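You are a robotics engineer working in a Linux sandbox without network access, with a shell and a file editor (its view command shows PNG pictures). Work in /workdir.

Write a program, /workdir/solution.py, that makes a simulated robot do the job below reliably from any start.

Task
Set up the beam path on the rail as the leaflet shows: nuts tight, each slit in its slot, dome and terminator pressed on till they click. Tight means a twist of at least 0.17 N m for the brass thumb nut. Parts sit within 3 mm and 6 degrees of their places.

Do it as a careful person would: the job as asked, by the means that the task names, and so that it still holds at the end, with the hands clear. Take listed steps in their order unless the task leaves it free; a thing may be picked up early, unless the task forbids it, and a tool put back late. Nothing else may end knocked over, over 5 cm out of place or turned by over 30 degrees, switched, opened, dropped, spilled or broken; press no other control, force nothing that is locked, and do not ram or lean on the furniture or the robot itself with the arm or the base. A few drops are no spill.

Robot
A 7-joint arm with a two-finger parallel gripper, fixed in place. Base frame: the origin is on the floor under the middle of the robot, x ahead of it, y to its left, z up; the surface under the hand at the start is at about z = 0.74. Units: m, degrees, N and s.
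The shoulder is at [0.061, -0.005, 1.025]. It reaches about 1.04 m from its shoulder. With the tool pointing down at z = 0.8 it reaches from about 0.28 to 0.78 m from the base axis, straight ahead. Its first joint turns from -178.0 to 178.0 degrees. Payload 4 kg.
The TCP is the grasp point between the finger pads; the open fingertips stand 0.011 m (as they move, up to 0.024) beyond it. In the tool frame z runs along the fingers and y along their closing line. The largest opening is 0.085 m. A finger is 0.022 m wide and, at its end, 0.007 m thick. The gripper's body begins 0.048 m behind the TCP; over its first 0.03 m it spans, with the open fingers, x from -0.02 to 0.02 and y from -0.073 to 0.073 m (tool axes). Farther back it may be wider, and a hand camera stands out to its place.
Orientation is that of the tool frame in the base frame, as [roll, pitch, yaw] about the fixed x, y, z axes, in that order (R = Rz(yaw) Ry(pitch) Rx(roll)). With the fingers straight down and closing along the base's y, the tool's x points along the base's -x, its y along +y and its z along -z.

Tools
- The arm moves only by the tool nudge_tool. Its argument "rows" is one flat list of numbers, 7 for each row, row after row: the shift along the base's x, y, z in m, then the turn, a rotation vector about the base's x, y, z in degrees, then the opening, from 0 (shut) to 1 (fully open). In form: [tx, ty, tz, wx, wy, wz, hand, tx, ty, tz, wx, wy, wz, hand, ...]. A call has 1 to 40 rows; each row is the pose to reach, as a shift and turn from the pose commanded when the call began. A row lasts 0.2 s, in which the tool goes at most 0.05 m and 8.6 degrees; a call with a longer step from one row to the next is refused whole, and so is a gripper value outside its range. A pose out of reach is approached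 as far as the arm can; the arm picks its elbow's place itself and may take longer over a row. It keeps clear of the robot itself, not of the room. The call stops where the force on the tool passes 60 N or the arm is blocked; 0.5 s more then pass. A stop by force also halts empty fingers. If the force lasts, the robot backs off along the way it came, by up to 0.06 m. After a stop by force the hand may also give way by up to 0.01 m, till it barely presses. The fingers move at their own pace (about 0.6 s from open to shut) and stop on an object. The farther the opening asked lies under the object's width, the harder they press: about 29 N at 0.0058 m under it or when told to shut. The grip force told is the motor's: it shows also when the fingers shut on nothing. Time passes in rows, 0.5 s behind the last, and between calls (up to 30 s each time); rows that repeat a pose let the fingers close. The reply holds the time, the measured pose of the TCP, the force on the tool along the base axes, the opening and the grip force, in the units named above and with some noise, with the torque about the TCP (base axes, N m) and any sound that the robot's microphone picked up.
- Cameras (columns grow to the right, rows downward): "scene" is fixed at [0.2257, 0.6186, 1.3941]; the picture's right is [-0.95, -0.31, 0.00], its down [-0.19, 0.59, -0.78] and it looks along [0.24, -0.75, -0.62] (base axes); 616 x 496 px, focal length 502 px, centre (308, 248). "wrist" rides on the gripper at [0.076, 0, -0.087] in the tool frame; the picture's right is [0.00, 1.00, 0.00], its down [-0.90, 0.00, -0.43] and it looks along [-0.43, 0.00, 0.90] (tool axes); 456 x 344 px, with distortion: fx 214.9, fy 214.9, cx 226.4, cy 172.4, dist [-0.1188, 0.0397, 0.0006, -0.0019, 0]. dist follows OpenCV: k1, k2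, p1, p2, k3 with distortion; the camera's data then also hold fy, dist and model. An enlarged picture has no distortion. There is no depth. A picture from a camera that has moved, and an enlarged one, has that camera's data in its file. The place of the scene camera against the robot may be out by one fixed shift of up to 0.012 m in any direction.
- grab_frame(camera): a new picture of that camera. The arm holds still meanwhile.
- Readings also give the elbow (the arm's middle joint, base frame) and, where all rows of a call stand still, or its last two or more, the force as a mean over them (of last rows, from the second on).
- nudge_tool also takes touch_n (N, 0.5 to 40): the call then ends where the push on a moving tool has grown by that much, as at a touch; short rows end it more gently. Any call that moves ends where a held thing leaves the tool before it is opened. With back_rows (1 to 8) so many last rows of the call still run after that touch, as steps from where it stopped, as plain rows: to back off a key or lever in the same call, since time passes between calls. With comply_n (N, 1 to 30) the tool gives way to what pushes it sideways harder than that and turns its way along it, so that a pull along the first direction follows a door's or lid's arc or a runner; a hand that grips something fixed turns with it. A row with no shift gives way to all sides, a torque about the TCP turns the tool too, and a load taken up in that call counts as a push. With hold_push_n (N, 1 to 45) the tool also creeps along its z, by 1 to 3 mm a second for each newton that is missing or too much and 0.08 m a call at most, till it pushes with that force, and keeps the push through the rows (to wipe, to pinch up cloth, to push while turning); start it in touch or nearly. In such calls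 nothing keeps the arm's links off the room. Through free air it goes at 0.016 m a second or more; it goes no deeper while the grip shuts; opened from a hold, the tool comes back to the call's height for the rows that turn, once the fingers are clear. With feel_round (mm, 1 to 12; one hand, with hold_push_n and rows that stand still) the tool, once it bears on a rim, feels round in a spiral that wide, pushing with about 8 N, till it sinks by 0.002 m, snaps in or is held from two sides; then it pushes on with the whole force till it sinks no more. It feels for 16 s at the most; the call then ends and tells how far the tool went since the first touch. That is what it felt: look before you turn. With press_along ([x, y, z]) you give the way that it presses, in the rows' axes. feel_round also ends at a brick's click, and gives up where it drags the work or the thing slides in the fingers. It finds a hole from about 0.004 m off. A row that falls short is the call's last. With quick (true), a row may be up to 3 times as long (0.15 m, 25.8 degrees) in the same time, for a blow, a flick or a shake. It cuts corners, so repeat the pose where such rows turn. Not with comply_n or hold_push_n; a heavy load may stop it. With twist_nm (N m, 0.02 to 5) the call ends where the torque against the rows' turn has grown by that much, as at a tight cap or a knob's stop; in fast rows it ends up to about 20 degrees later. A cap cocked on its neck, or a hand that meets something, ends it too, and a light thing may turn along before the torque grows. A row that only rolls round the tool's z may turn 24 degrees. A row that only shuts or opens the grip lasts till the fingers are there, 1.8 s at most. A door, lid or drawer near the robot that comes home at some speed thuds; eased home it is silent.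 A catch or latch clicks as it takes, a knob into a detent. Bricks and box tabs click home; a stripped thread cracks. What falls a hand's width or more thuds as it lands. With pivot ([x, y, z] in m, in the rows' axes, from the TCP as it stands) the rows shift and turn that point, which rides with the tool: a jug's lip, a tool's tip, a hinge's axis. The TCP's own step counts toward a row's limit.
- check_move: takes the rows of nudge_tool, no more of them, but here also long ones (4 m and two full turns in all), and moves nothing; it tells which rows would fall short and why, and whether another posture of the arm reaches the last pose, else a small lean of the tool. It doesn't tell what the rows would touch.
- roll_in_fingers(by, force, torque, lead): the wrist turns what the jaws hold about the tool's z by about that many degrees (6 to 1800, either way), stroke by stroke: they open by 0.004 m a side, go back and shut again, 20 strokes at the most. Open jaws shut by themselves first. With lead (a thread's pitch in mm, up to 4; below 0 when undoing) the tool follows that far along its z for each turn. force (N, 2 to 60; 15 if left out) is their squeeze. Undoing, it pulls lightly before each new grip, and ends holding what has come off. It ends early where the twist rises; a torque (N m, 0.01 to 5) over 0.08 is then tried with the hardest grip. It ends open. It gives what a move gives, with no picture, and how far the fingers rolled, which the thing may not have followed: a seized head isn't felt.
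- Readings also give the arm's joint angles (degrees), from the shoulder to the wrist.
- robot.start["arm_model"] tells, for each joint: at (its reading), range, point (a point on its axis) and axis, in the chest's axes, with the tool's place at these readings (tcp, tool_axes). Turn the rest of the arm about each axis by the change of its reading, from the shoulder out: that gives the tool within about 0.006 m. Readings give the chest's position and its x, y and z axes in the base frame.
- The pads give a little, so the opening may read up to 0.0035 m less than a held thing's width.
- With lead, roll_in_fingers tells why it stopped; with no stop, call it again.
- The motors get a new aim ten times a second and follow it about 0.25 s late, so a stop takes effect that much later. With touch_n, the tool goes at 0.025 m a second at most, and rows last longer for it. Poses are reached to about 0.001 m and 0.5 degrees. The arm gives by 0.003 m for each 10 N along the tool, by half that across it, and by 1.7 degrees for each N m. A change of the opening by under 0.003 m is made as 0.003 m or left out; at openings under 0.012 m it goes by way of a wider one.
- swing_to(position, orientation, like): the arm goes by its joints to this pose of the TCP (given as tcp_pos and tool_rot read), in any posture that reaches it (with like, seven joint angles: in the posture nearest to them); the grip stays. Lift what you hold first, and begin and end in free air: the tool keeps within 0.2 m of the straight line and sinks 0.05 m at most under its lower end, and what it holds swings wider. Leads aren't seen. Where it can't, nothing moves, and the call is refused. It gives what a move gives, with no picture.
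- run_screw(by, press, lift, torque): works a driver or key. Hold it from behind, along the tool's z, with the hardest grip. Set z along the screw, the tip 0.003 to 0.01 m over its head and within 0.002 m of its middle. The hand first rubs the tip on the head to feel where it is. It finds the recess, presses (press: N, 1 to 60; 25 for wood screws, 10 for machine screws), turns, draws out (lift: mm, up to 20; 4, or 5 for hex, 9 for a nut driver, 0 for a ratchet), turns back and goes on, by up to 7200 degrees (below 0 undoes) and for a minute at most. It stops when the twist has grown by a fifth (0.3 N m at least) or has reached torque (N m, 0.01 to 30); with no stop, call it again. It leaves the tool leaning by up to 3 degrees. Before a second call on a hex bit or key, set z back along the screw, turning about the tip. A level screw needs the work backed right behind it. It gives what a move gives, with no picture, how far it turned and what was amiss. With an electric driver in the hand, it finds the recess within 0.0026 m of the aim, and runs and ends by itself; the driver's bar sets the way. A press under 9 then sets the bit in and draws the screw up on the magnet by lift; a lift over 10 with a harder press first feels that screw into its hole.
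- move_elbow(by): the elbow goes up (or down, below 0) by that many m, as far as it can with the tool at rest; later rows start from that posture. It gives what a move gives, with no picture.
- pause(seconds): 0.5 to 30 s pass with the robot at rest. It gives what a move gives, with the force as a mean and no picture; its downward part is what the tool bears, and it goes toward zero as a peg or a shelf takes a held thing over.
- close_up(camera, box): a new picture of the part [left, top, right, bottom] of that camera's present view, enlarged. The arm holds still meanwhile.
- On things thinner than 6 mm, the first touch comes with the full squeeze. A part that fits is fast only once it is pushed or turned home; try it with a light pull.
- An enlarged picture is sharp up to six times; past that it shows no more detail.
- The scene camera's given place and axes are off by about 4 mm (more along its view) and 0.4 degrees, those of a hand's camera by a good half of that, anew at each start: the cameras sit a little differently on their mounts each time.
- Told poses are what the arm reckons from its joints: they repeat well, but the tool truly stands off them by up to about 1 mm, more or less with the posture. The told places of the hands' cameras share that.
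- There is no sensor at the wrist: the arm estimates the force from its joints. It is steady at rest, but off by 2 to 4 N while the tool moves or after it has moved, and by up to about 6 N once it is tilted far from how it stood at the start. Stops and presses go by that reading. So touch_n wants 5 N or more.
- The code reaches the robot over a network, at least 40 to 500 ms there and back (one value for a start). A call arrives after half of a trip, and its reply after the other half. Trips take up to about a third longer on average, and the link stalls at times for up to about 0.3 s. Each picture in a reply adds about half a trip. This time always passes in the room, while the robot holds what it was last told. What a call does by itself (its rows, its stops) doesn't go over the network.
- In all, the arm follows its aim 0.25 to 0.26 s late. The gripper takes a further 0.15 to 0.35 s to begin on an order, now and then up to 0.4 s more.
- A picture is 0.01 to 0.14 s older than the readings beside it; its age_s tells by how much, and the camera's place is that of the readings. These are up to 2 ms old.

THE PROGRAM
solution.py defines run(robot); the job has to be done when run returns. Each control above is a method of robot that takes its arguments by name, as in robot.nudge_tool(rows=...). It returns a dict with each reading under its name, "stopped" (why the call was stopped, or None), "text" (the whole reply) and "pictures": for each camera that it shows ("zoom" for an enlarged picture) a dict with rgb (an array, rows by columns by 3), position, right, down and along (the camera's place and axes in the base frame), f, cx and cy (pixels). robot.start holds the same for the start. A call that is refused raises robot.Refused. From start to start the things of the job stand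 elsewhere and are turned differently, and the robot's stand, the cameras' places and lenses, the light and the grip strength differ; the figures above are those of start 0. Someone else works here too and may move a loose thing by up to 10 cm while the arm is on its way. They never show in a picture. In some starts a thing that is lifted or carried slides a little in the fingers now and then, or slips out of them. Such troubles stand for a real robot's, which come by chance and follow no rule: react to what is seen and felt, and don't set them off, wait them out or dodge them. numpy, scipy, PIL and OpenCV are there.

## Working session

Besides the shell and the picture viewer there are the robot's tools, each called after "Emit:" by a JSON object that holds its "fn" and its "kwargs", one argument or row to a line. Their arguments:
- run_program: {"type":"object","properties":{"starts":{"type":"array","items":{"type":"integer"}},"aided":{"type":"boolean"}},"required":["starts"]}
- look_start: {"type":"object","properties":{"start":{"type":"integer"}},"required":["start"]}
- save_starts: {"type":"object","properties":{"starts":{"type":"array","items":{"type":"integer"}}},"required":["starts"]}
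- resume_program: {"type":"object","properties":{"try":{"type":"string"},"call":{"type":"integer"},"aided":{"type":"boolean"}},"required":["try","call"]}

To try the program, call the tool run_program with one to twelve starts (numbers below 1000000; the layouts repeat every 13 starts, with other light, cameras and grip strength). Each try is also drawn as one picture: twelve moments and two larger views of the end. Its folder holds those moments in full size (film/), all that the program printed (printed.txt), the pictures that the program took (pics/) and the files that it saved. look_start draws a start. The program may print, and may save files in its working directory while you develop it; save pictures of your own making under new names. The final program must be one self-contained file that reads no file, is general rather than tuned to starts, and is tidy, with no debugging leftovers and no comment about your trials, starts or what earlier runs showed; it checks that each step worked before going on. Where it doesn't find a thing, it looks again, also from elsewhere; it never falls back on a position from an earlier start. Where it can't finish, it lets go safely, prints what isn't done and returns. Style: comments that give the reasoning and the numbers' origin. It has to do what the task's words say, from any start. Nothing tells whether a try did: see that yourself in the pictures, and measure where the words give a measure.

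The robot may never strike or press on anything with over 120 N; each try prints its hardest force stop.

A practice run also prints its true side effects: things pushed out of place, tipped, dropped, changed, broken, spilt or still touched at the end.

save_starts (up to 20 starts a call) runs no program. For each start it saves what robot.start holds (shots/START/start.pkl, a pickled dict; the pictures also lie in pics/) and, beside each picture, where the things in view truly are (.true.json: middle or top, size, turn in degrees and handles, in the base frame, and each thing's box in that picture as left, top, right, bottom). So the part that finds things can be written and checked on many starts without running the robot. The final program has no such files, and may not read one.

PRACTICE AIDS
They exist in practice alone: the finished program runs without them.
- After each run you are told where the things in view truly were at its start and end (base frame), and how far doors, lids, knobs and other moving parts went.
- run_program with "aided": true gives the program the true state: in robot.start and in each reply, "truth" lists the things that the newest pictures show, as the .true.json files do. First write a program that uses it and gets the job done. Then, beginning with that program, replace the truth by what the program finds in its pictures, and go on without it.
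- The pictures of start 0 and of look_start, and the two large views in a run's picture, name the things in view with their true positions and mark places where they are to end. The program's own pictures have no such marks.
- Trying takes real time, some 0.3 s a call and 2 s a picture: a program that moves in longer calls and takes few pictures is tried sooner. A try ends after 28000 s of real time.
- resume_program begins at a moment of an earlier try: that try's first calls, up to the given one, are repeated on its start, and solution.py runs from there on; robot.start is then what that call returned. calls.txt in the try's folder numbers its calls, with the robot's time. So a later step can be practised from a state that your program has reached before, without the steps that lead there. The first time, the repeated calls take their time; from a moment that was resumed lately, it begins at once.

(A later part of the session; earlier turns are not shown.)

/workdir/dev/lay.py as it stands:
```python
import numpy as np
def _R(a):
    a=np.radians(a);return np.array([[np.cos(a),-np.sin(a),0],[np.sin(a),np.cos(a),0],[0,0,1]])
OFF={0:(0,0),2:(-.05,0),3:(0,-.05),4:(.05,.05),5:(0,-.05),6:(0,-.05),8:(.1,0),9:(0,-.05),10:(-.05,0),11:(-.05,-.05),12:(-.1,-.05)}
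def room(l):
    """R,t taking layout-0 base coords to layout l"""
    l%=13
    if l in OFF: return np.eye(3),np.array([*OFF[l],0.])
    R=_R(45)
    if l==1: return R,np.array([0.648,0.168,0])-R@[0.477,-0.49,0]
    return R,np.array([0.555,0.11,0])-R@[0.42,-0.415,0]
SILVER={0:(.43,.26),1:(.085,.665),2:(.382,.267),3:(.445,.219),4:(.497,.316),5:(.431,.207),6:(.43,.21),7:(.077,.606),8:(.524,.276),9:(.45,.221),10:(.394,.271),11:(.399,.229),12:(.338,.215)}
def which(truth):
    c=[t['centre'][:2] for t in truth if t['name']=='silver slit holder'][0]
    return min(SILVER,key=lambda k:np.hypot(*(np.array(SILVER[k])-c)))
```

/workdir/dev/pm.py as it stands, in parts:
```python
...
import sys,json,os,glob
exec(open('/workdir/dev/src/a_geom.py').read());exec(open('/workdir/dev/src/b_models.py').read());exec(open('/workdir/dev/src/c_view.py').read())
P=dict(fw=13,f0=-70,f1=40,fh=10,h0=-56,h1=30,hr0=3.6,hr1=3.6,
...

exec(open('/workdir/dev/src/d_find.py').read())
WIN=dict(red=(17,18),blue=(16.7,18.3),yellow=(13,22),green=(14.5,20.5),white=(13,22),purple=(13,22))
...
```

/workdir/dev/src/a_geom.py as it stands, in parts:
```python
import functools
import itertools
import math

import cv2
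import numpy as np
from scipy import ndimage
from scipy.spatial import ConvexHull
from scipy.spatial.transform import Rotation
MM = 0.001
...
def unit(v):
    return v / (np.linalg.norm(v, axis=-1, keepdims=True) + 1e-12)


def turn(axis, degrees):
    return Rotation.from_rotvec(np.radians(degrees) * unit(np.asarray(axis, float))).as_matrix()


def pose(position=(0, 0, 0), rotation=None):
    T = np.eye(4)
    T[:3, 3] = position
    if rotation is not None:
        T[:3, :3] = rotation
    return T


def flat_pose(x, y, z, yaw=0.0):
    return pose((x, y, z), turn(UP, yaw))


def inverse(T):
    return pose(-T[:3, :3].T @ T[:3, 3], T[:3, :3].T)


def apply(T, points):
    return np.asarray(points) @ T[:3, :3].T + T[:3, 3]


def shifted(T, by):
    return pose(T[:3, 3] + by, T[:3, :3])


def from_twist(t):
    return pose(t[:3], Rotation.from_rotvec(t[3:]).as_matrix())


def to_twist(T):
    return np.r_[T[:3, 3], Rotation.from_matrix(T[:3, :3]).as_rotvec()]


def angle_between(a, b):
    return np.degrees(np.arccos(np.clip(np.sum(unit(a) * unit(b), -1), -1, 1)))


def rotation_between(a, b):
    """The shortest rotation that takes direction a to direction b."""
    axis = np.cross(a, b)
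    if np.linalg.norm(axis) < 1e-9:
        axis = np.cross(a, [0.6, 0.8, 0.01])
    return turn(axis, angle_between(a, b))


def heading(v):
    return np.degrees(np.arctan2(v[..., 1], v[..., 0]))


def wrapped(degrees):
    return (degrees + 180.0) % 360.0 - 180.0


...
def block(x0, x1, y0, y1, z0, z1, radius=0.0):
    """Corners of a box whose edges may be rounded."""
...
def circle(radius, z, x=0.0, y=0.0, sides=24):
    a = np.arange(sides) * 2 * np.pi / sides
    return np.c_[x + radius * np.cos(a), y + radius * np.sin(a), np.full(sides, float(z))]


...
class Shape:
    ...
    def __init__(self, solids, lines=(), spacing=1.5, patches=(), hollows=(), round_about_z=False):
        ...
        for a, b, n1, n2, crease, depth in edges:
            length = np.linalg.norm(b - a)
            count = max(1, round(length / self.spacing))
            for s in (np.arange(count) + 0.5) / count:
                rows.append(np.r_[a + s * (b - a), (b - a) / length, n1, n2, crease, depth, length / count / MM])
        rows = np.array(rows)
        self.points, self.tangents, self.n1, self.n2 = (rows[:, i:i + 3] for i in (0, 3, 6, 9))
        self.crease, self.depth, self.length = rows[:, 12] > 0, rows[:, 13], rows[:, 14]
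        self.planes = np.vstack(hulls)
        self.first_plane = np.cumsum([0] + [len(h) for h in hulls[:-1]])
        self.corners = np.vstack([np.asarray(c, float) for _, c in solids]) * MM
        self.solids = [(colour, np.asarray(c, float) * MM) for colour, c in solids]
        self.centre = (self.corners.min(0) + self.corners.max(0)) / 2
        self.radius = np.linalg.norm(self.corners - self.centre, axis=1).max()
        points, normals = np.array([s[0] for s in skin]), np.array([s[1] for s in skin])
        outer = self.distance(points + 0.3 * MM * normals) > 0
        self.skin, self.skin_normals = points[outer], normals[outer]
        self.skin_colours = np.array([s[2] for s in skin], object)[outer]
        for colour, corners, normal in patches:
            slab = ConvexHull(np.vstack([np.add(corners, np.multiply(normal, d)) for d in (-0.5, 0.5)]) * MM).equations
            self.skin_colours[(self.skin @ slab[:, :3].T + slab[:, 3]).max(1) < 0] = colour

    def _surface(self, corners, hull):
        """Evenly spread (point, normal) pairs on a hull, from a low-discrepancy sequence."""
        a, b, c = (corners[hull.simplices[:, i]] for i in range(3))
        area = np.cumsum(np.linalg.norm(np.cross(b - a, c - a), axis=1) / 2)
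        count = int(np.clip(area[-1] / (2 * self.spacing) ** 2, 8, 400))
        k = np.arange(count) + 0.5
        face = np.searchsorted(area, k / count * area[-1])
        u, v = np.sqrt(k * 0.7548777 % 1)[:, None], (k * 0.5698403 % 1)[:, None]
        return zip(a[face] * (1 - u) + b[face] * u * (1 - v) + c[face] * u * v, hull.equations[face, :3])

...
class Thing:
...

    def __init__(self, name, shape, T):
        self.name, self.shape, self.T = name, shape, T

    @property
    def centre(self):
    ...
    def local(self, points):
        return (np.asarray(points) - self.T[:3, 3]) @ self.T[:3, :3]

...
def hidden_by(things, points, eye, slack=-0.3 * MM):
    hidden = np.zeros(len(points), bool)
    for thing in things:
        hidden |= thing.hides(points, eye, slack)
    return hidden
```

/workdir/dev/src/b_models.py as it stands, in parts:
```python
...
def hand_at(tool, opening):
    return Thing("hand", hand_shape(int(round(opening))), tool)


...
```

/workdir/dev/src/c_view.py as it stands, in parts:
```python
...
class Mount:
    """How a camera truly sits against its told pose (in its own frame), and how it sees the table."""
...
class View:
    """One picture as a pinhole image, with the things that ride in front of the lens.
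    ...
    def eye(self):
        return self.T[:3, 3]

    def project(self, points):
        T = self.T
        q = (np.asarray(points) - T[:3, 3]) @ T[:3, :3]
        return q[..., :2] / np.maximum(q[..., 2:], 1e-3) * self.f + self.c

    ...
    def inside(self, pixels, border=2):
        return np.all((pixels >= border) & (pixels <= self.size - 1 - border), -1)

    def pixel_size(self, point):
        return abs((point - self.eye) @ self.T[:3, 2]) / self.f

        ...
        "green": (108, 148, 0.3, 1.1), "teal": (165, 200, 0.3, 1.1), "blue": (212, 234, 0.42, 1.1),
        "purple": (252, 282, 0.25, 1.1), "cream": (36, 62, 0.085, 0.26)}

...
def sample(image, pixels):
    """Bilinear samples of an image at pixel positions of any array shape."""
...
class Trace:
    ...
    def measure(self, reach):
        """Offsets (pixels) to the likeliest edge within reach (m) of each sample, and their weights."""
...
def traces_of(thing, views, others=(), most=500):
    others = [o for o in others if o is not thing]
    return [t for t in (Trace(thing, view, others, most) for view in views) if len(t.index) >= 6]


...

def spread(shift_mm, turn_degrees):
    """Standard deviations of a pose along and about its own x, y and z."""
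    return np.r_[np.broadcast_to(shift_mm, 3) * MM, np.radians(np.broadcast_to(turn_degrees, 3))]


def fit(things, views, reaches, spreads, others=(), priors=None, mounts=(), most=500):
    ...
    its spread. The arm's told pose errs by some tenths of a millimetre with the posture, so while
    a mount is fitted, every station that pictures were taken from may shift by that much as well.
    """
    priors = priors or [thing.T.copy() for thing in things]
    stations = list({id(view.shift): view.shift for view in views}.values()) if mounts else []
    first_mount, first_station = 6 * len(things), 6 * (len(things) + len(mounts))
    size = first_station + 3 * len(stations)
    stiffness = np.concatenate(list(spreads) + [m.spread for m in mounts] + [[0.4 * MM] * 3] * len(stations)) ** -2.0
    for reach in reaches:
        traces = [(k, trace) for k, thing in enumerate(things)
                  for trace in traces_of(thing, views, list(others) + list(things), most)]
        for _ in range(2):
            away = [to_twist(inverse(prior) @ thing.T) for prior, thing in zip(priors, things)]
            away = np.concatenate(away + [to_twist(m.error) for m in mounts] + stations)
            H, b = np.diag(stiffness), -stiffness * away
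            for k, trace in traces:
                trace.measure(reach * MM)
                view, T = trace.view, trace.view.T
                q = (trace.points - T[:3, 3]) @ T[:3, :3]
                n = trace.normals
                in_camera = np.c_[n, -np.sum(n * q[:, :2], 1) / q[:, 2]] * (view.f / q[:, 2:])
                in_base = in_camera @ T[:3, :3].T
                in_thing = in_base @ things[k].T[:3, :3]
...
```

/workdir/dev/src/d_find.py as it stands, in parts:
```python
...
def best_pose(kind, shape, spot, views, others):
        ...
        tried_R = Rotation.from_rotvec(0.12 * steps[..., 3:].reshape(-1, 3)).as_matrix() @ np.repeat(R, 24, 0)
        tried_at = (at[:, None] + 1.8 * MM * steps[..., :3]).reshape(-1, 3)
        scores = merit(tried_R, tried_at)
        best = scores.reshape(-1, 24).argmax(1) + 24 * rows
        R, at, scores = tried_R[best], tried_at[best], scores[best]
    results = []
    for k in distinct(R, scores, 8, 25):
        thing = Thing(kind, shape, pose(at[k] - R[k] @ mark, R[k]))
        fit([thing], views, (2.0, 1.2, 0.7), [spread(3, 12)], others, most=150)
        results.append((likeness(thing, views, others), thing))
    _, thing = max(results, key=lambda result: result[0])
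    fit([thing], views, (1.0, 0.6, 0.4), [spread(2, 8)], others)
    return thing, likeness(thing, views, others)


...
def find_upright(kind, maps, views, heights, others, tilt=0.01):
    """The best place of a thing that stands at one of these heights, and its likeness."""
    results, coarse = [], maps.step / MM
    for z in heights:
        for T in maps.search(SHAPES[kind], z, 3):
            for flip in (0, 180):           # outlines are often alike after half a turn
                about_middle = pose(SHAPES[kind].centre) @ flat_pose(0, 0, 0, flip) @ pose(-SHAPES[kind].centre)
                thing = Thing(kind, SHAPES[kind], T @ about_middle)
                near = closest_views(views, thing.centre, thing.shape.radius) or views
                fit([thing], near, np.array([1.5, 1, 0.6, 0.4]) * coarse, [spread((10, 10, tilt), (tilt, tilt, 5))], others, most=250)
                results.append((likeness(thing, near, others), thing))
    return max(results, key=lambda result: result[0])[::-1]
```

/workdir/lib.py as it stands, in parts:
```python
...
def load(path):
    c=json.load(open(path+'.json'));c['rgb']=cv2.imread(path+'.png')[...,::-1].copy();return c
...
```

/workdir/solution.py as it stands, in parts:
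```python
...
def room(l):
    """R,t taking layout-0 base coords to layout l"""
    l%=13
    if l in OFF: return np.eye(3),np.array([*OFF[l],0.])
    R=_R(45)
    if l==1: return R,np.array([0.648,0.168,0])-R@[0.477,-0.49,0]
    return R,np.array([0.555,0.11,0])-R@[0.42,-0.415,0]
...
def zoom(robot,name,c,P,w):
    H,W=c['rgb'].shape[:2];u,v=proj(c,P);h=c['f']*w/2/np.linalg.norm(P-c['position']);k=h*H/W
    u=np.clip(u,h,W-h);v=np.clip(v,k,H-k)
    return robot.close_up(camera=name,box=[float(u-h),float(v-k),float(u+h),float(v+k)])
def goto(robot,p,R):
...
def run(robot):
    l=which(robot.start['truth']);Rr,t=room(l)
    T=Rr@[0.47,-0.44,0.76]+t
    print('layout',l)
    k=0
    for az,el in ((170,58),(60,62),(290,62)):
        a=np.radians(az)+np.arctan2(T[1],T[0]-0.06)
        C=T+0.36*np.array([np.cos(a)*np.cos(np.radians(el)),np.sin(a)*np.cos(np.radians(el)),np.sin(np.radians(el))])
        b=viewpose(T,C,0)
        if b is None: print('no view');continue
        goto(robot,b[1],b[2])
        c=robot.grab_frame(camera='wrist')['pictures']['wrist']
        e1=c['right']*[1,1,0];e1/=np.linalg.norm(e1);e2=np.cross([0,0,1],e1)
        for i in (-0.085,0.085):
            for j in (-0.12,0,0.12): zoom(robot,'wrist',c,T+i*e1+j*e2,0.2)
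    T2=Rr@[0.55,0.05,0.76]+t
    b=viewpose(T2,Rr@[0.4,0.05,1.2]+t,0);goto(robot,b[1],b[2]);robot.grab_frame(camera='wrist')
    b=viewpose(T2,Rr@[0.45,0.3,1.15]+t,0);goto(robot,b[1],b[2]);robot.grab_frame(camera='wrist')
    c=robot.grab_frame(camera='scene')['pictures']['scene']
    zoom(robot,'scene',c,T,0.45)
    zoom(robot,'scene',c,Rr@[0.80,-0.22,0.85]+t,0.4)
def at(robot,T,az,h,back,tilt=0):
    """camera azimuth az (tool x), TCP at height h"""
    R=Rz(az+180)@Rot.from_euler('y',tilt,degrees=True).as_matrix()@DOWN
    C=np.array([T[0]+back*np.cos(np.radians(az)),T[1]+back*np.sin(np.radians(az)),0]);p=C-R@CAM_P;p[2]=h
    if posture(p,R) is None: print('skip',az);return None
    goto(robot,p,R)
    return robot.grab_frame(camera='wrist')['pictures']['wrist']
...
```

View /workdir/pics/m.png

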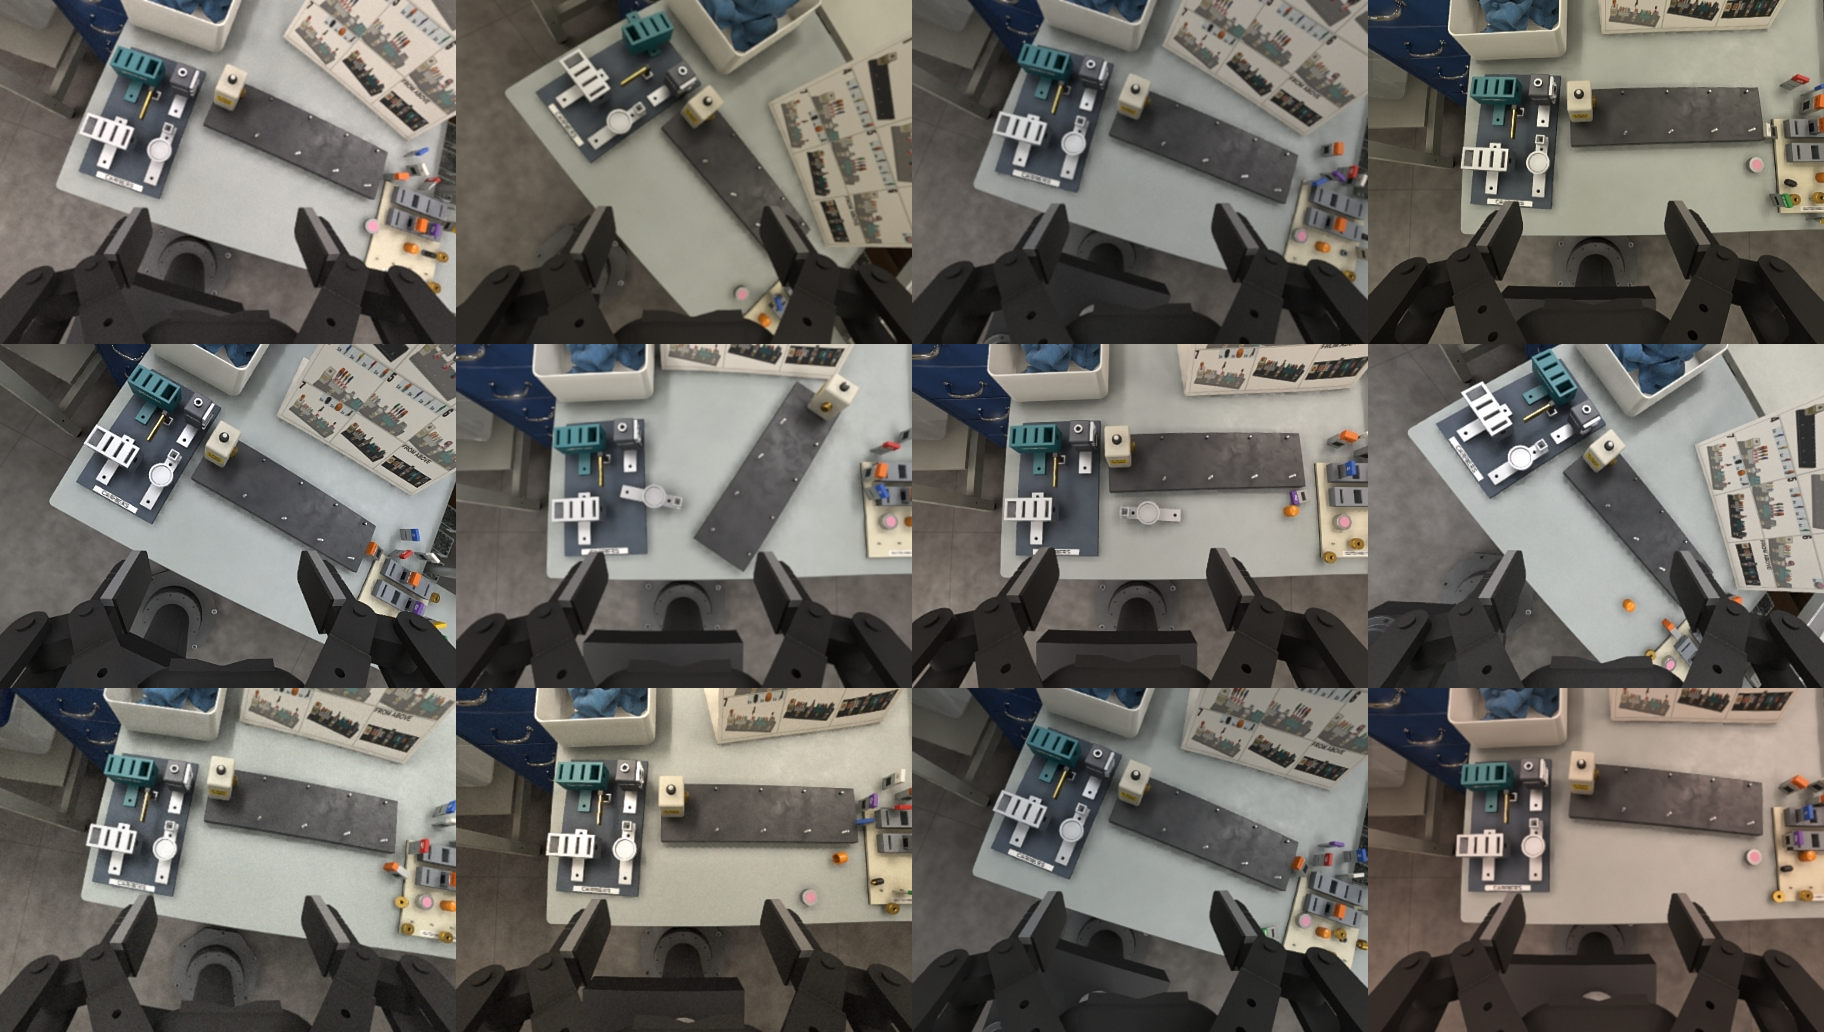

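```bash
cd /workdir && df -h /workdir | tail -1 && cp -r dev/src dev/src_v0 && python3 - <<'E'
import re
p='dev/src/a_geom.py';s=open(p).read()
s=s.replace("import functools\nimport itertools\nimport math\n","import copy\nimport functools\nimport itertools\nimport math\n")
s=s.replace("from scipy import ndimage\n","from scipy import linalg, ndimage\n")
s=s.replace('''def from_twist(t):''','''def backed(tool, by):
    """A tool pose drawn back along its fingers."""
    return shifted(tool, -by * tool[:3, 2])


def from_twist(t):''')
s=s.replace('''def angle_between(a, b):''','''def apart(A, B):
    """Distance (m) and angle (degrees) between two poses."""
    twist = to_twist(inverse(A) @ B)
    return np.linalg.norm(twist[:3]), np.degrees(np.linalg.norm(twist[3:]))


def angle_between(a, b):''')
old=s[s.index("        self.planes = np.vstack(hulls)\n"):s.index("        points, normals = np.array([s[0] for s in skin])")]
s=s.replace(old,'''        self._set_solids([(colour, np.asarray(c, float) * MM) for colour, c in solids], hulls)
''')
s=s.replace('''    def _surface(self, corners, hull):''','''    def _set_solids(self, solids, hulls):
        self.solids, self.hulls, self.planes = solids, hulls, np.vstack(hulls)
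        self.first_plane = np.cumsum([0] + [len(h) for h in hulls[:-1]])
        self.boxes = np.array([(c.min(0), c.max(0)) for _, c in solids])
        self.corners = np.vstack([c for _, c in solids])
        self.low, self.high = self.corners.min(0), self.corners.max(0)
        self.centre = (self.low + self.high) / 2
        self.radius = np.linalg.norm(self.corners - self.centre, axis=1).max()

    @staticmethod
    def joined(parts):
        """One shape made of several (shape, pose) pairs."""
        whole = copy.copy(parts[0][0])
        whole.__dict__.pop("probes", None)
        for name in ("points", "skin"):
            setattr(whole, name, np.vstack([apply(T, getattr(s, name)) for s, T in parts]))
        for name in ("tangents", "n1", "n2", "skin_normals"):
            setattr(whole, name, np.vstack([getattr(s, name) @ T[:3, :3].T for s, T in parts]))
        for name in ("crease", "depth", "length", "skin_colours"):
            setattr(whole, name, np.concatenate([getattr(s, name) for s, _ in parts]))
        whole.hollows = [planes @ inverse(T) for s, T in parts for planes in s.hollows]
        whole._set_solids([(colour, apply(T, c)) for s, T in parts for colour, c in s.solids],
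                          [planes @ inverse(T) for s, T in parts for planes in s.hulls])
        return whole

    @functools.cached_property
    def probes(self):
        """Points for clearance checks: the corners, and edge and surface samples thinned to a grid."""
        points = np.vstack([self.points, self.skin])
        _, kept = np.unique(np.round(points / max(self.spacing, 3 * MM)), axis=0, return_index=True)
        return np.vstack([self.corners, points[kept]])

    def gap(self, points, most):
        """The least distance of any of the points from the solids, if that is under most."""
        reach = max(most, 0)
        points = points[((points > self.low - reach) & (points < self.high + reach)).all(1)]
        for (low, high), planes in zip(self.boxes, self.hulls) if len(points) else ():
            near = points[((points > low - reach) & (points < high + reach)).all(1)]
            if len(near):
                most = min(most, (near @ planes[:, :3].T + planes[:, 3]).max(1).min())
        return most

    def _surface(self, corners, hull):''')
s=s.replace('''    def __init__(self, name, shape, T):
        self.name, self.shape, self.T = name, shape, T
''','''    def __init__(self, name, shape, T):
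        self.name, self.shape, self.T = name, shape, T
        self.likeness, self.views = 0.0, []         # how well pictures bore the pose out, and which ones
''')
open(p,'w').write(s)

p='dev/src/c_view.py';s=open(p).read()
old=s[s.index("def spread(shift_mm"):s.index("    for reach in reaches:")]
s=s.replace(old,'''class Tether:
    """Holds a thing to its present pose in a fit, by standard deviations (mm, degrees) along and
    about the axes of a frame; unless given, these are the base's axes through the thing's middle."""

    def __init__(self, thing, shift, degrees, frame=None):
        self.thing, self.prior = thing, thing.T.copy()
        T = inverse(pose(thing.centre) if frame is None else frame) @ thing.T
        R = T[:3, :3]
        moves = np.block([[R, np.cross(T[:3, 3], R.T).T], [np.zeros((3, 3)), R]])
        moves /= np.r_[np.broadcast_to(shift, 3) * MM, np.radians(np.broadcast_to(degrees, 3))][:, None]
        self.stiffness = moves.T @ moves


def fit(tethers, views, reaches, others=(), mounts=(), most=500):
    """Move tethered things (and camera mounts) till their edges lie on the pictures' edges.

    Robust Gauss-Newton, two steps for each search reach (mm). The arm's told pose errs by some
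    tenths of a millimetre with the posture, so while a mount is fitted, every station that
    pictures were taken from may shift by that much as well.
    """
    things = [tether.thing for tether in tethers]
    stations = list({id(view.shift): view.shift for view in views}.values()) if mounts else []
    first_mount, first_station = 6 * len(things), 6 * (len(things) + len(mounts))
    size = first_station + 3 * len(stations)
    stiffness = linalg.block_diag(*[t.stiffness for t in tethers], *[np.diag(m.spread ** -2.0) for m in mounts],
                                  *[np.eye(3) / (0.4 * MM) ** 2] * len(stations))
''')
s=s.replace("away = [to_twist(inverse(prior) @ thing.T) for prior, thing in zip(priors, things)]","away = [to_twist(inverse(t.prior) @ t.thing.T) for t in tethers]")
s=s.replace("H, b = np.diag(stiffness), -stiffness * away","H, b = stiffness.copy(), -stiffness @ away")
s=s.replace('''"purple": (252, 282, 0.25, 1.1), "cream": (36, 62, 0.085, 0.26)}''','''"purple": (252, 282, 0.25, 1.1), "cream": (36, 62, 0.085, 0.26), "navy": (200, 240, 0.14, 0.5)}''')
open(p,'w').write(s)

p='dev/src/d_find.py';s=open(p).read()
s=s.replace("fit([thing], views, (2.0, 1.2, 0.7), [spread(3, 12)], others, most=150)","fit([Tether(thing, 3, 12)], views, (2.0, 1.2, 0.7), others, most=150)")
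s=s.replace("fit([thing], views, (1.0, 0.6, 0.4), [spread(2, 8)], others)","fit([Tether(thing, 2, 8)], views, (1.0, 0.6, 0.4), others)")
s=s.replace("fit([thing], near, np.array([1.5, 1, 0.6, 0.4]) * coarse, [spread((10, 10, tilt), (tilt, tilt, 5))], others, most=250)","fit([Tether(thing, (10, 10, tilt), (tilt, tilt, 5))], near, np.array([1.5, 1, 0.6, 0.4]) * coarse, others, most=250)")
open(p,'w').write(s)
E
sed -i "s#/workdir/dev/src/#/workdir/dev/src_v0/#g" dev/pm.py
python3 - <<'E'
import pickle
s=pickle.load(open('/workdir/shots/2/start.pkl','rb'))
for k,v in s.items():
    if k=='pictures':
        for n,p in v.items(): print(n,{a:(b if a!='rgb' else b.shape) for a,b in p.items()})
    elif k!='text': print(k,str(v)[:900])
E
```

```text
/dev/vda        252G  1.7G   80G   3% /
stopped None
clock 0.0
tcp_pos [0.1323, -0.4402, 1.0568]
tool_rot [-180.0, 0.0, -179.9]
force [0.0, 0.0, 0.0]
moment [0.0, 0.0, 0.0]
grip_width 0.0853
grasp_force 0.1
joint angles [-80.1, 19.0, 1.2, 81.4, -0.4, 79.7, -98.7]
elbow [0.0778, -0.1359, 1.423]
chest position [-0.0002, -0.0001, 1.0247]
chest axes [[1.0, 0.0004, 0.0], [-0.0004, 1.0, 0.0], [0.0, 0.0, 1.0]]
scene {'position': array([0.1521, 0.1517, 1.7915]), 'right': array([-0.712 , -0.7022,  0.    ]), 'down': array([-0.6538,  0.6629, -0.365 ]), 'along': array([ 0.2563, -0.2598, -0.931 ]), 'f': 503.1, 'cx': 308.0, 'cy': 248.0, 'age_s': 0.093, 'rgb': (496, 616, 3)}
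wrist {'position': array([ 0.0567, -0.4402,  1.144 ]), 'right': array([-1.1e-03,  1.0e+00,  1.0e-04]), 'down': array([9.025e-01, 9.000e-04, 4.307e-01]), 'along': array([ 4.307e-01,  5.000e-04, -9.025e-01]), 'f': 214.9, 'cx': 226.4, 'cy': 172.4, 'fy': 214.9, 'dist': array([-0.1188,  0.0397,  0.0006, -0.0019,  0.    ]), 'model': 'radial', 'age_s': 0.018, 'rgb': (344, 456, 3)}
arm_model {'at': [-80.07, 18.97, 1.16, 81.36, -0.38, 79.68, -98.73], 'range': [[-175.0, 175.0], [-126.0, 126.0], [-175.0, 175.0], [2.0, 145.0], [-175.0, 175.0], [-117.0, 117.0], [-175.0, 175.0]], 'point': [[0.06, 0.0, -0.1284], [0.0547, -0.0009, 0.0], [0.0602, -0.0694, 0.199], [0.0783, -0.1358, 0.3979], [0.1159, -0.3375, 0.3605], [0.1319, -0.4404, 0.3415], [0.1321, -0.4404, 0.174]], 'axis': [[0.0, 0.0, 1.0], [0.985, 0.1725, 0.0], [-0.0561, 0.3202, -0.9457], [0.9881, 0.1536, -0.0066], [-0.1499, 0.9723, 0.1793], [0.9883, 0.1524, -0.0001], [0.0001, -0.0001, 1.0]], 'slides': [False, False, False, False, False, False, False], 'tcp': [0.1321, -0.4404, 0.032], 'tool_axes': [[-1.0, -0.0007, 0.0001], [-0.0007, 1.0, 0.0001], [-0.0001, 0.0001, -1.0]]}
```

```bash
cd /workdir && cat > dev/src/e_arm.py <<'E'

# ------------------------------------------------------------------ the arm

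# Lengths from robot.start["arm_model"]; the joints' ranges are j4 <= 145, |j6| <= 117, |j7| <= 175.
SHOULDER, UPPER_ARM, FOREARM, WRIST_TO_TCP = np.array([0.06, 0.0, 1.025]), 0.4208, 0.3143, 0.3095
DOWN = np.diag([-1.0, 1.0, -1.0])
WIDE_OPEN = 85.0


class Trouble(Exception):
    """A step went wrong in a way that a fresh look and another try may mend."""


class Slipped(Trouble):
    pass


def posture(tool):
    """Joint angles for tool poses with the elbow straight over the line from shoulder to wrist, and that line."""
    x, z = tool[..., :3, 0], tool[..., :3, 2]
    wrist = tool[..., :3, 3] - WRIST_TO_TCP * z - SHOULDER
    span = np.linalg.norm(wrist, axis=-1)

    def corner(a, b, opposite):
        return np.arccos(np.clip((a * a + b * b - opposite * opposite) / (2 * a * b), -1, 1))

    def dot(a, b):
        return np.sum(a * b, -1)

    j2 = np.arccos(wrist[..., 2] / span) - corner(UPPER_ARM, span, FOREARM)
    j4 = np.pi - corner(UPPER_ARM, FOREARM, span)
    out = unit(wrist * [1, 1, 0])
    side = np.cross(UP, out)
    forearm = out * np.sin(j2 + j4)[..., None] + UP * np.cos(j2 + j4)[..., None]
    under = dot(z, np.cross(side, forearm))
    bend = np.where(under < 0, -1.0, 1.0)
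    x_at_zero = np.cross(z, unit(np.cross(forearm, z))) * bend[..., None]
    joints = [np.arctan2(out[..., 1], out[..., 0]), j2, 0 * j2, j4, np.arctan2(-bend * dot(z, side), bend * under),
              bend * np.arccos(np.clip(dot(forearm, z), -1, 1)), np.arctan2(dot(np.cross(x, x_at_zero), z), dot(x, x_at_zero))]
    return np.degrees(np.stack(joints, -1)), wrist


def wrist_roll(joints):
    """The last joint's angle; where the wrist is nearly straight, joint 5 turns about the same axis."""
    return wrapped(joints[..., 6] + joints[..., 4] * np.clip((40 - np.abs(joints[..., 5])) / 20, 0, 1))


def strain(tool, most_roll=150):
    """A cost for tool poses: 0 where the arm is at ease, rising near its limits, infinite past them."""
    joints, wrist = posture(tool)
    span, out, bend = np.linalg.norm(wrist, axis=-1), np.hypot(wrist[..., 0], wrist[..., 1]), joints[..., 5]
    cost = 0.5 * np.clip((25 - bend) / 20, 0, 1.5) ** 2
    for value, easy, limit in ((span, 0.69, 0.727), (span, 0.31, 0.262), (out, 0.23, 0.16), (np.abs(bend), 100, 114),
                               (np.abs(wrist_roll(joints)), 90, most_roll)):
        excess = np.maximum((value - easy) / (limit - easy), 0)
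        cost = cost + np.where(excess > 1, np.inf, 2 * excess ** 2)
    return cost


def leaning(lean, yaw):
    """The tool's axes: pointing down, turned by yaw (degrees), then leaned by a rotation vector (radians)."""
    return Rotation.from_rotvec(lean).as_matrix() @ turn(UP, yaw) @ DOWN


def leg(start, goal, step, degrees, long_way=False, eased=True):
    """Tool poses along a straight line, at most a step (m) and some degrees apart. Lean and yaw change
    evenly, so that the hand never tips farther than at the ends; long_way takes the yaw the other way round."""
    leans = [rotation_between(-UP, T[:3, 2]) for T in (start, goal)]
    yaws = [heading((lean.T @ T[:3, :3] @ DOWN)[:, 0]) for lean, T in zip(leans, (start, goal))]
    leans = Rotation.from_matrix(leans).as_rotvec()
    spin = wrapped(yaws[1] - yaws[0])
    spin -= math.copysign(360, spin) * long_way
    way, tip = goal[:3, 3] - start[:3, 3], leans[1] - leans[0]
    count = max(np.linalg.norm(way) / step, (abs(spin) + np.degrees(np.linalg.norm(tip))) / degrees)
    s = np.linspace(0, 1, math.ceil(count * (1.5 if eased else 1) + 1e-6) + 1)[1:]
    return [pose(start[:3, 3] + k * way, leaning(leans[0] + k * tip, yaws[0] + k * spin))
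            for k in (s * s * (3 - 2 * s) if eased else s)]


class Arm:
    """The robot's controls, in terms of tool poses and openings in mm."""

    def __init__(self, robot):
        self.robot, self.asked = robot, WIDE_OPEN
        self.held, self.grip = None, 0.0            # the thing in the fingers, posed in the tool frame, and its width
        self._read(robot.start)

    def _read(self, reply):
        self.tool = pose(reply["tcp_pos"], Rotation.from_euler("xyz", reply["tool_rot"], degrees=True).as_matrix())
        self.opening, self.joints = reply["grip_width"] / MM, np.array(reply["joint angles"])
        self.force, self.stopped, self.text = np.array(reply["force"]), reply.get("stopped"), reply.get("text", "")

    def call(self, name, **arguments):
        try:
            reply = getattr(self.robot, name)(**arguments)
        except self.robot.Refused as refusal:
            raise Trouble(f"{name} was refused: {refusal}") from None
        if "tcp_pos" in reply:
            self._read(reply)
        if self.held and self.opening < self.grip - 4:
            raise Slipped(f"the {self.held.name} part slipped out")
        return reply

    @property
    def hand(self):
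        return hand_at(self.tool, self.opening)

    @property
    def load(self):
        """What the fingers hold, posed in the base frame."""
        return self.held.at(self.tool @ self.held.T)

    def follow(self, poses, **stops):
        """A row for each pose. Tells whether a stop ended the move early."""
        poses = list(poses)
        while poses:
            # Rows count from the pose last asked for; taking them from the pose reached mends what it lacked.
            rows, back = [], self.tool[:3, :3].T
            while poses and len(rows) < 40 and not (rows and np.linalg.norm(rows[-1][3:6]) > 160):
                T = poses.pop(0)
                rows.append(np.r_[T[:3, 3] - self.tool[:3, 3], Rotation.from_matrix(T[:3, :3] @ back).as_rotvec(degrees=True),
                                  self.asked / WIDE_OPEN])
            self.call("nudge_tool", rows=np.round(rows, 5).ravel().tolist(), **stops)
            if self.stopped:
                return True
        return False

    def move(self, *legs):
        """Go through free air along lists of poses, with a halt at each corner that the lag would cut."""
        poses = [T for poses in legs for T in poses + poses[-1:]]
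        if self.follow(poses[:-1]):
            raise Trouble(f"the arm was stopped on its way: {self.stopped}")
        distance, degrees = apart(self.tool, poses[-1])
        if distance > 0.008 or degrees > 3:
            raise Trouble("the arm fell short of its aim")

    def line(self, goal, step=0.025):
        self.move(leg(self.tool, goal, step, 6))

    def settle(self, goal):
        """Go to a pose close by, and take out what is left of the error."""
        for _ in range(3):
            distance, degrees = apart(self.tool, goal)
            if distance < 0.2 * MM and degrees < 0.15:
                break
            self.line(goal, 0.015)

    def feel(self, goal, newtons=8, step=1.5 * MM):
        """Creep towards a pose; tells whether a touch came first. The stop acts 0.25 s late and the arm
        gives 0.3 mm a newton, so rows of 1.5 mm add some 6 N to the touch."""
        return self.follow(leg(self.tool, goal, step, 2, eased=False), touch_n=newtons)

    def fingers(self, opening):
        self.asked = float(np.clip(opening, 0, WIDE_OPEN))
        self.follow([self.tool])

    def swing(self, goal):
        self.call("swing_to", position=goal[:3, 3].tolist(), like=posture(goal)[0].tolist(),
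                  orientation=Rotation.from_matrix(goal[:3, :3]).as_euler("xyz", degrees=True).tolist())
        if self.stopped:
            raise Trouble(f"the arm was stopped in a swing: {self.stopped}")

    def travel(self, goal, room, opening=None):
        """Go up, across and down to a pose, no higher than it takes to clear the room's things."""
        opening = self.asked if opening is None else opening
        legs = route(self.tool, goal, max(self.opening, 0 if self.held else opening), self.held, room)
        if legs is None:
            raise Trouble("no free way leads to the next pose")
        if opening != self.asked:           # the fingers change only once they are clear
            self.move(leg(*legs[0][:2], 0.03, 7.5))
            legs, self.asked = legs[1:], opening
        self.move(*[leg(start, end, 0.03 if self.held else 0.04, 7.5, long_way) for start, end, long_way in legs])


def route(start, goal, opening, held, room, margin=0.015):
    """Legs (start, end, long_way) of a free way between two tool poses, or None."""

    def gap(tool):
        least = room.gap(hand_at(tool, opening), margin)
        return room.gap(held.at(tool @ held.T), least) if held else least

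    def lowest(tool):
        bodies = [hand_at(tool, opening)] + ([held.at(tool @ held.T)] if held else [])
        return min(apply(body.T, body.shape.corners)[:, 2].min() for body in bodies)

    def free(a, b, long_way, least, floor=TABLE):
        poses = leg(a, b, 0.02, 10, long_way, eased=False)
        rolls = wrist_roll(posture(np.array([a] + poses))[0])
        return (np.isfinite(strain(np.array(poses), 168)).all() and np.abs(np.diff(rolls)).max() < 150
                and all(lowest(T) >= floor and gap(T) >= least for T in poses))

    def lifted(tool, z):
        """The pose at height z, or as near to that as the arm reaches."""
        for height in np.arange(z, tool[2, 3], -0.01):
            if np.isfinite(strain(shifted(tool, (height - tool[2, 3]) * UP), 168)):
                return shifted(tool, (height - tool[2, 3]) * UP)
        return tool

    # Loose things may have been moved unseen, so a long way keeps above the tallest small one (54 mm).
    floor = TABLE + 0.065 * (np.linalg.norm((goal - start)[:2, 3]) > 0.06)
    near_start, near_goal = gap(start) - 1.5 * MM, gap(goal) - 1.5 * MM
    for by_middle in (False, True):
        for z in np.arange(min(start[2, 3], goal[2, 3]), 1.25, 0.02):
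            stops = [lifted(start, z), lifted(goal, z)]
            if by_middle:                   # round the base, or in from the edge of the reach
                middle = (start + goal)[:3, 3] / 2
                stops.insert(1, pose(unit(middle * [1, 1, 0]) * 0.5 + z * UP, leaning((0, 0, 0), heading(middle) + 180)))
            across = [next(((a, b, way) for way in (False, True) if free(a, b, way, margin, floor)), None)
                      for a, b in zip(stops, stops[1:])] if min(map(gap, stops)) >= margin else [None]
            if None not in across and free(start, stops[0], False, near_start) and free(stops[-1], goal, False, near_goal):
                return [(start, stops[0], False)] + across + [(stops[-1], goal, False)]
    return None


class Room:
    """The table and the things on it, for clearance checks."""

    def __init__(self, things):
        self.things = list(things)
        self.points = [apply(thing.T, thing.shape.probes) for thing in self.things]
        self.centres = np.array([thing.centre for thing in self.things]).reshape(-1, 3)
        self.radii = np.array([thing.shape.radius for thing in self.things])

    def gap(self, body, most):
        """The least distance (m) between a body and the room, if that is under most."""
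        probes = apply(body.T, body.shape.probes)
        low, high = probes.min(0), probes.max(0)
        most = min(most, low[2] - TABLE)
        away = np.linalg.norm(self.centres - np.clip(self.centres, low, high), axis=1) - self.radii
        near = np.flatnonzero(away < max(most, 0))
        if len(near):
            most = body.shape.gap(body.local(np.vstack([self.points[k] for k in near])), most)
        for k in near[self.radii[near] > 0.04]:     # a corner can get between the samples of a wide face
            most = self.things[k].shape.gap(self.things[k].local(probes), most)
        return most
E
cat > dev/src/f_world.py <<'E'

# ------------------------------------------------------------------ the wrist camera

def camera_pose(picture):
    return pose(picture["position"], np.c_[picture["right"], picture["down"], picture["along"]])


class Eyes:
    """Takes pictures with the wrist camera, and finds places to take them from."""

    def __init__(self, arm):
        self.arm, self.mount = arm, Mount(2.3 * MM, 0.25)
        self.lens = arm.robot.start["pictures"]["wrist"]
        self.in_tool = inverse(arm.tool) @ camera_pose(self.lens)
        self.size = np.array(self.lens["rgb"].shape[1::-1])
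        self.station, self.shift = arm.tool, np.zeros(3)

    def _view(self, picture):
        if max(apart(self.station, self.arm.tool)) > 0.5 or apart(self.station, self.arm.tool)[0] > 0.002:
            self.station, self.shift = self.arm.tool, np.zeros(3)
        return View(picture, self.mount, [self.arm.hand], self.shift)

    def wide(self):
        return self._view(self.arm.call("grab_frame", camera="wrist")["pictures"]["wrist"])

    def close(self, point, width, across=0.0, down=0.0):
        """An enlarged picture that is some metres wide at a point, shifted by across and down (m) from it."""
        q = apply(inverse(self.arm.tool @ self.in_tool @ self.mount.error), point) + [across, down, 0]
        xy = q[:2] / max(q[2], 0.05)
        middle = xy / (1 + 0.11 * min(xy @ xy, 1)) * self.lens["f"] + [self.lens["cx"], self.lens["cy"]]    # barrel lens
        half = self.size / 2 * np.clip(width / np.linalg.norm(q) * self.lens["f"] / self.size[0], 1 / 6, 0.95)
        middle = np.clip(middle, half, self.size - half)
        box = np.r_[middle - half, middle + half].round(1).tolist()
        return self._view(self.arm.call("close_up", camera="wrist", box=box)["pictures"]["zoom"])

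    def stations(self, point, distance, count, room, blinds):
        """Tool poses from which the camera sees a point steeply, clear of the fingers, and from different sides."""
        aim = self.in_tool[:3, :3] @ unit(np.array([0, -0.2, 1]))
        leans = [np.zeros(3)] + [turn(UP, a) @ [np.radians(t), 0, 0] for t in (14, 28) for a in range(0, 360, 45)]
        R = np.array([leaning(lean, yaw) for lean in leans for yaw in range(0, 360, 20)])
        tools = np.array([pose(point - r @ (self.in_tool[:3, 3] + distance * aim), r) for r in R])
        rays = R @ aim
        cost = strain(tools) + ((angle_between(rays, -UP) - 28) / 8) ** 2 + (angle_between(R[:, :, 2], -UP) / 30) ** 2
        chosen, crowding = [], angle_between(R[:, :, 0], self.arm.tool[:3, 0]) / 120
        while len(chosen) < count and np.isfinite(cost.min()):
            k = np.argmin(cost + crowding)
            cost[k] = np.inf
            if (room.gap(hand_at(tools[k], WIDE_OPEN), 0.03) >= 0.03
                    and not hidden_by(blinds, point[None] + 0.015 * UP, apply(tools[k], self.in_tool[:3, 3]))[0]):
                crowding = crowding * bool(chosen) + (np.maximum(48 - angle_between(rays, rays[k]), 0) / 10) ** 2
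                chosen.append(tools[k])
        return sorted(chosen, key=lambda tool: abs(wrist_roll(posture(tool)[0]) - self.arm.joints[6]))


def table_colour(views):
    """The colour of the commonest pale, even surface at the bench's height within the arm's reach."""
    ground = np.array([turn(UP, a) @ [r, 0, TABLE] for r in np.arange(0.35, 0.8, 0.02) for a in range(0, 360, 2)])
    colours = []
    for view in views:
        pixels = view.project(ground)
        pixels = pixels[view.inside(pixels, 30) & ~hidden_by(view.hand, ground, view.eye)]
        change = np.hypot(*(np.abs(sample(g, pixels)).mean(1) for g in view.gradient))
        colours.append(sample(cv2.blur(view.rgb, (3, 3)), pixels)[change < 2.5])
    colours = np.vstack(colours).astype(float)
    colour = np.median(colours[colours.sum(1) > np.percentile(colours.sum(1), 60)], 0)
    for _ in range(3):
        colour = np.median(colours[np.abs(colours / colour - 1).max(1) < 0.12], 0)
    return colour
E
cat > dev/dev.py <<'E'
# development hooks: logging, overlays, snapshots (never part of the final program)
import pickle as _pickle, time as _time, os as _os
np.set_printoptions(precision=3, suppress=True, linewidth=200)
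_LOG = dict(calls=0, t0=_time.time(), clock=0.0, n=0, dir='.')
def log(*a):
    with open(_LOG['dir'] + '/log.txt', 'a') as f:
        print('[%d %.0fs]' % (_LOG['calls'], _time.time() - _LOG['t0']), *[('%.3g' % x if isinstance(x, float) else x) for x in a], file=f)
def mm(x): return np.round(np.asarray(x) / MM, 1)
def overlay(v, things, others=(), sc=1, label=''):
    im = cv2.resize(v.rgb[..., ::-1], None, fx=sc, fy=sc, interpolation=cv2.INTER_CUBIC)
    for t in things:
        for tr in traces_of(t, [v], list(others) + list(things), 1500):
            tr.measure(max(0.35 * MM, 0.7 * v.pixel_size(t.centre)))
            for q, f in zip(tr.pixels, tr.found): cv2.circle(im, tuple(np.round(((q + 0.5) * sc - 0.5) * 16).astype(int)), 12, (0, 255, 0) if f > 0.4 else (0, 0, 255), -1, cv2.LINE_AA, 4)
    cv2.putText(im, label, (3, 12), 0, 0.45, (0, 255, 255), 1); return im
def snap(label, v, things, others=()):
    _LOG['n'] += 1
    cv2.imwrite(_LOG['dir'] + '/o%03d_%02d_%s.jpg' % (_LOG['calls'], _LOG['n'] % 100, label.split()[0]), overlay(v, things, others, label='%d %s' % (_LOG['calls'], label)), [1, 88])
def sheet(ims, cols, out='/workdir/pics/m.png'):
    h = max(i.shape[0] for i in ims); w = max(i.shape[1] for i in ims); M = np.zeros((-(-len(ims) // cols) * h, cols * w, 3), np.uint8)
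    for k, i in enumerate(ims): M[k // cols * h:k // cols * h + i.shape[0], k % cols * w:k % cols * w + i.shape[1]] = i
    cv2.imwrite(out, M)
class Recorder:
    def __init__(s, robot):
        s.robot, s.start, s.Refused = robot, robot.start, robot.Refused
        s.f = open('calls.pkl', 'ab'); _pickle.dump(('start', {}, robot.start), s.f); s.f.flush()
    def __getattr__(s, name):
        def call(**a):
            try: r = getattr(s.robot, name)(**a)
            except s.Refused as e:
                log('REFUSED', name, e); _pickle.dump((name, a, str(e)), s.f); s.f.flush(); raise
            _LOG['calls'] += 1; _pickle.dump((name, a, r), s.f); s.f.flush()
            with open('calls.log', 'a') as f:
                print(_LOG['calls'], name, {k: (len(v) // 7 if k == 'rows' else np.round(v, 3).tolist() if not isinstance(v, str) else v) for k, v in a.items()}, '|', r.get('text', '').replace('\n', ' ; ') if name not in ('close_up', 'grab_frame') else '', file=f)
            return r
        return call
E
cat > dev/build.py <<'E'
# usage: build.py final | build.py dev [extra.py ...]   -> /workdir/solution.py
import sys,glob,re
src=[open(f).read().strip('\n') for f in sorted(glob.glob('/workdir/dev/src/*.py'))]
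s='\n\n\n'.join(src)+'\n'
if sys.argv[1]=='final':
    s=''.join(l for l in s.splitlines(True) if not l.rstrip().endswith('# dev'))
else:
    s+='\n\n'+open('/workdir/dev/dev.py').read()+''.join('\n'+open(f).read() for f in sys.argv[2:])
compile(s,'solution.py','exec');open('/workdir/solution.py','w').write(s);print(len(s.splitlines()),'lines')
E
cat > dev/x_sweep.py <<'E'
def run(robot):
    robot=Recorder(robot);arm=Arm(robot);eyes=Eyes(arm)
    log('can read', _os.path.exists('/workdir/dev/dev.py'), _os.getcwd(), _os.cpu_count())
    arm.line(shifted(arm.tool,(1.15-arm.tool[2,3])*UP))
    az=[-60,-30,0,30,60]
    if heading(arm.tool[:3,3])>0: az=az[::-1]
    V=[]
    for k,a in enumerate(az):
        T=flat_pose(SHOULDER[0],0,0,a)@pose((0.44,0,1.22),leaning((0,-np.radians(36),0),180))
        if k==0: arm.swing(T)
        else: arm.line(T,0.04)
        log(a,arm.joints,posture(T)[0],apart(arm.tool,T));V.append(eyes.wide())
    log(table_colour(V))
E
python3 dev/build.py dev dev/x_sweep.py && python3 - <<'E'
exec(open('/workdir/solution.py').read())
for a in (0,30):
  for yaw in (0,180):
    T=flat_pose(SHOULDER[0],0,0,a)@pose((0.44,0,1.22),leaning((0,-np.radians(36),0),yaw));print(T[:3,0],T[:3,2],posture(T)[0],strain(T))
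print(posture(pose([0.1323, -0.4402, 1.0568],Rotation.from_euler('xyz',[-180.0, 0.0, -179.9],degrees=True).as_matrix())))
E
```

```text
1311 lines
[-0.809  0.    -0.588] [ 0.588  0.    -0.809] [  0.     -7.504  -0.     92.357  -0.     59.147 180.   ] inf
[ 0.809 -0.     0.588] [ 0.588  0.    -0.809] [ 0.    -7.504 -0.    92.357 -0.    59.147 -0.   ] 0.0
[-0.701 -0.405 -0.588] [ 0.509  0.294 -0.809] [  30.      -7.504   -0.      92.357   -0.      59.147 -180.   ] inf
[0.701 0.405 0.588] [ 0.509  0.294 -0.809] [30.    -7.504 -0.    92.357 -0.    59.147 -0.   ] 0.0
(array([-80.673,  18.991,   0.   ,  81.383,   0.   ,  79.626, -99.227]), array([ 0.072, -0.44 ,  0.341]))
```

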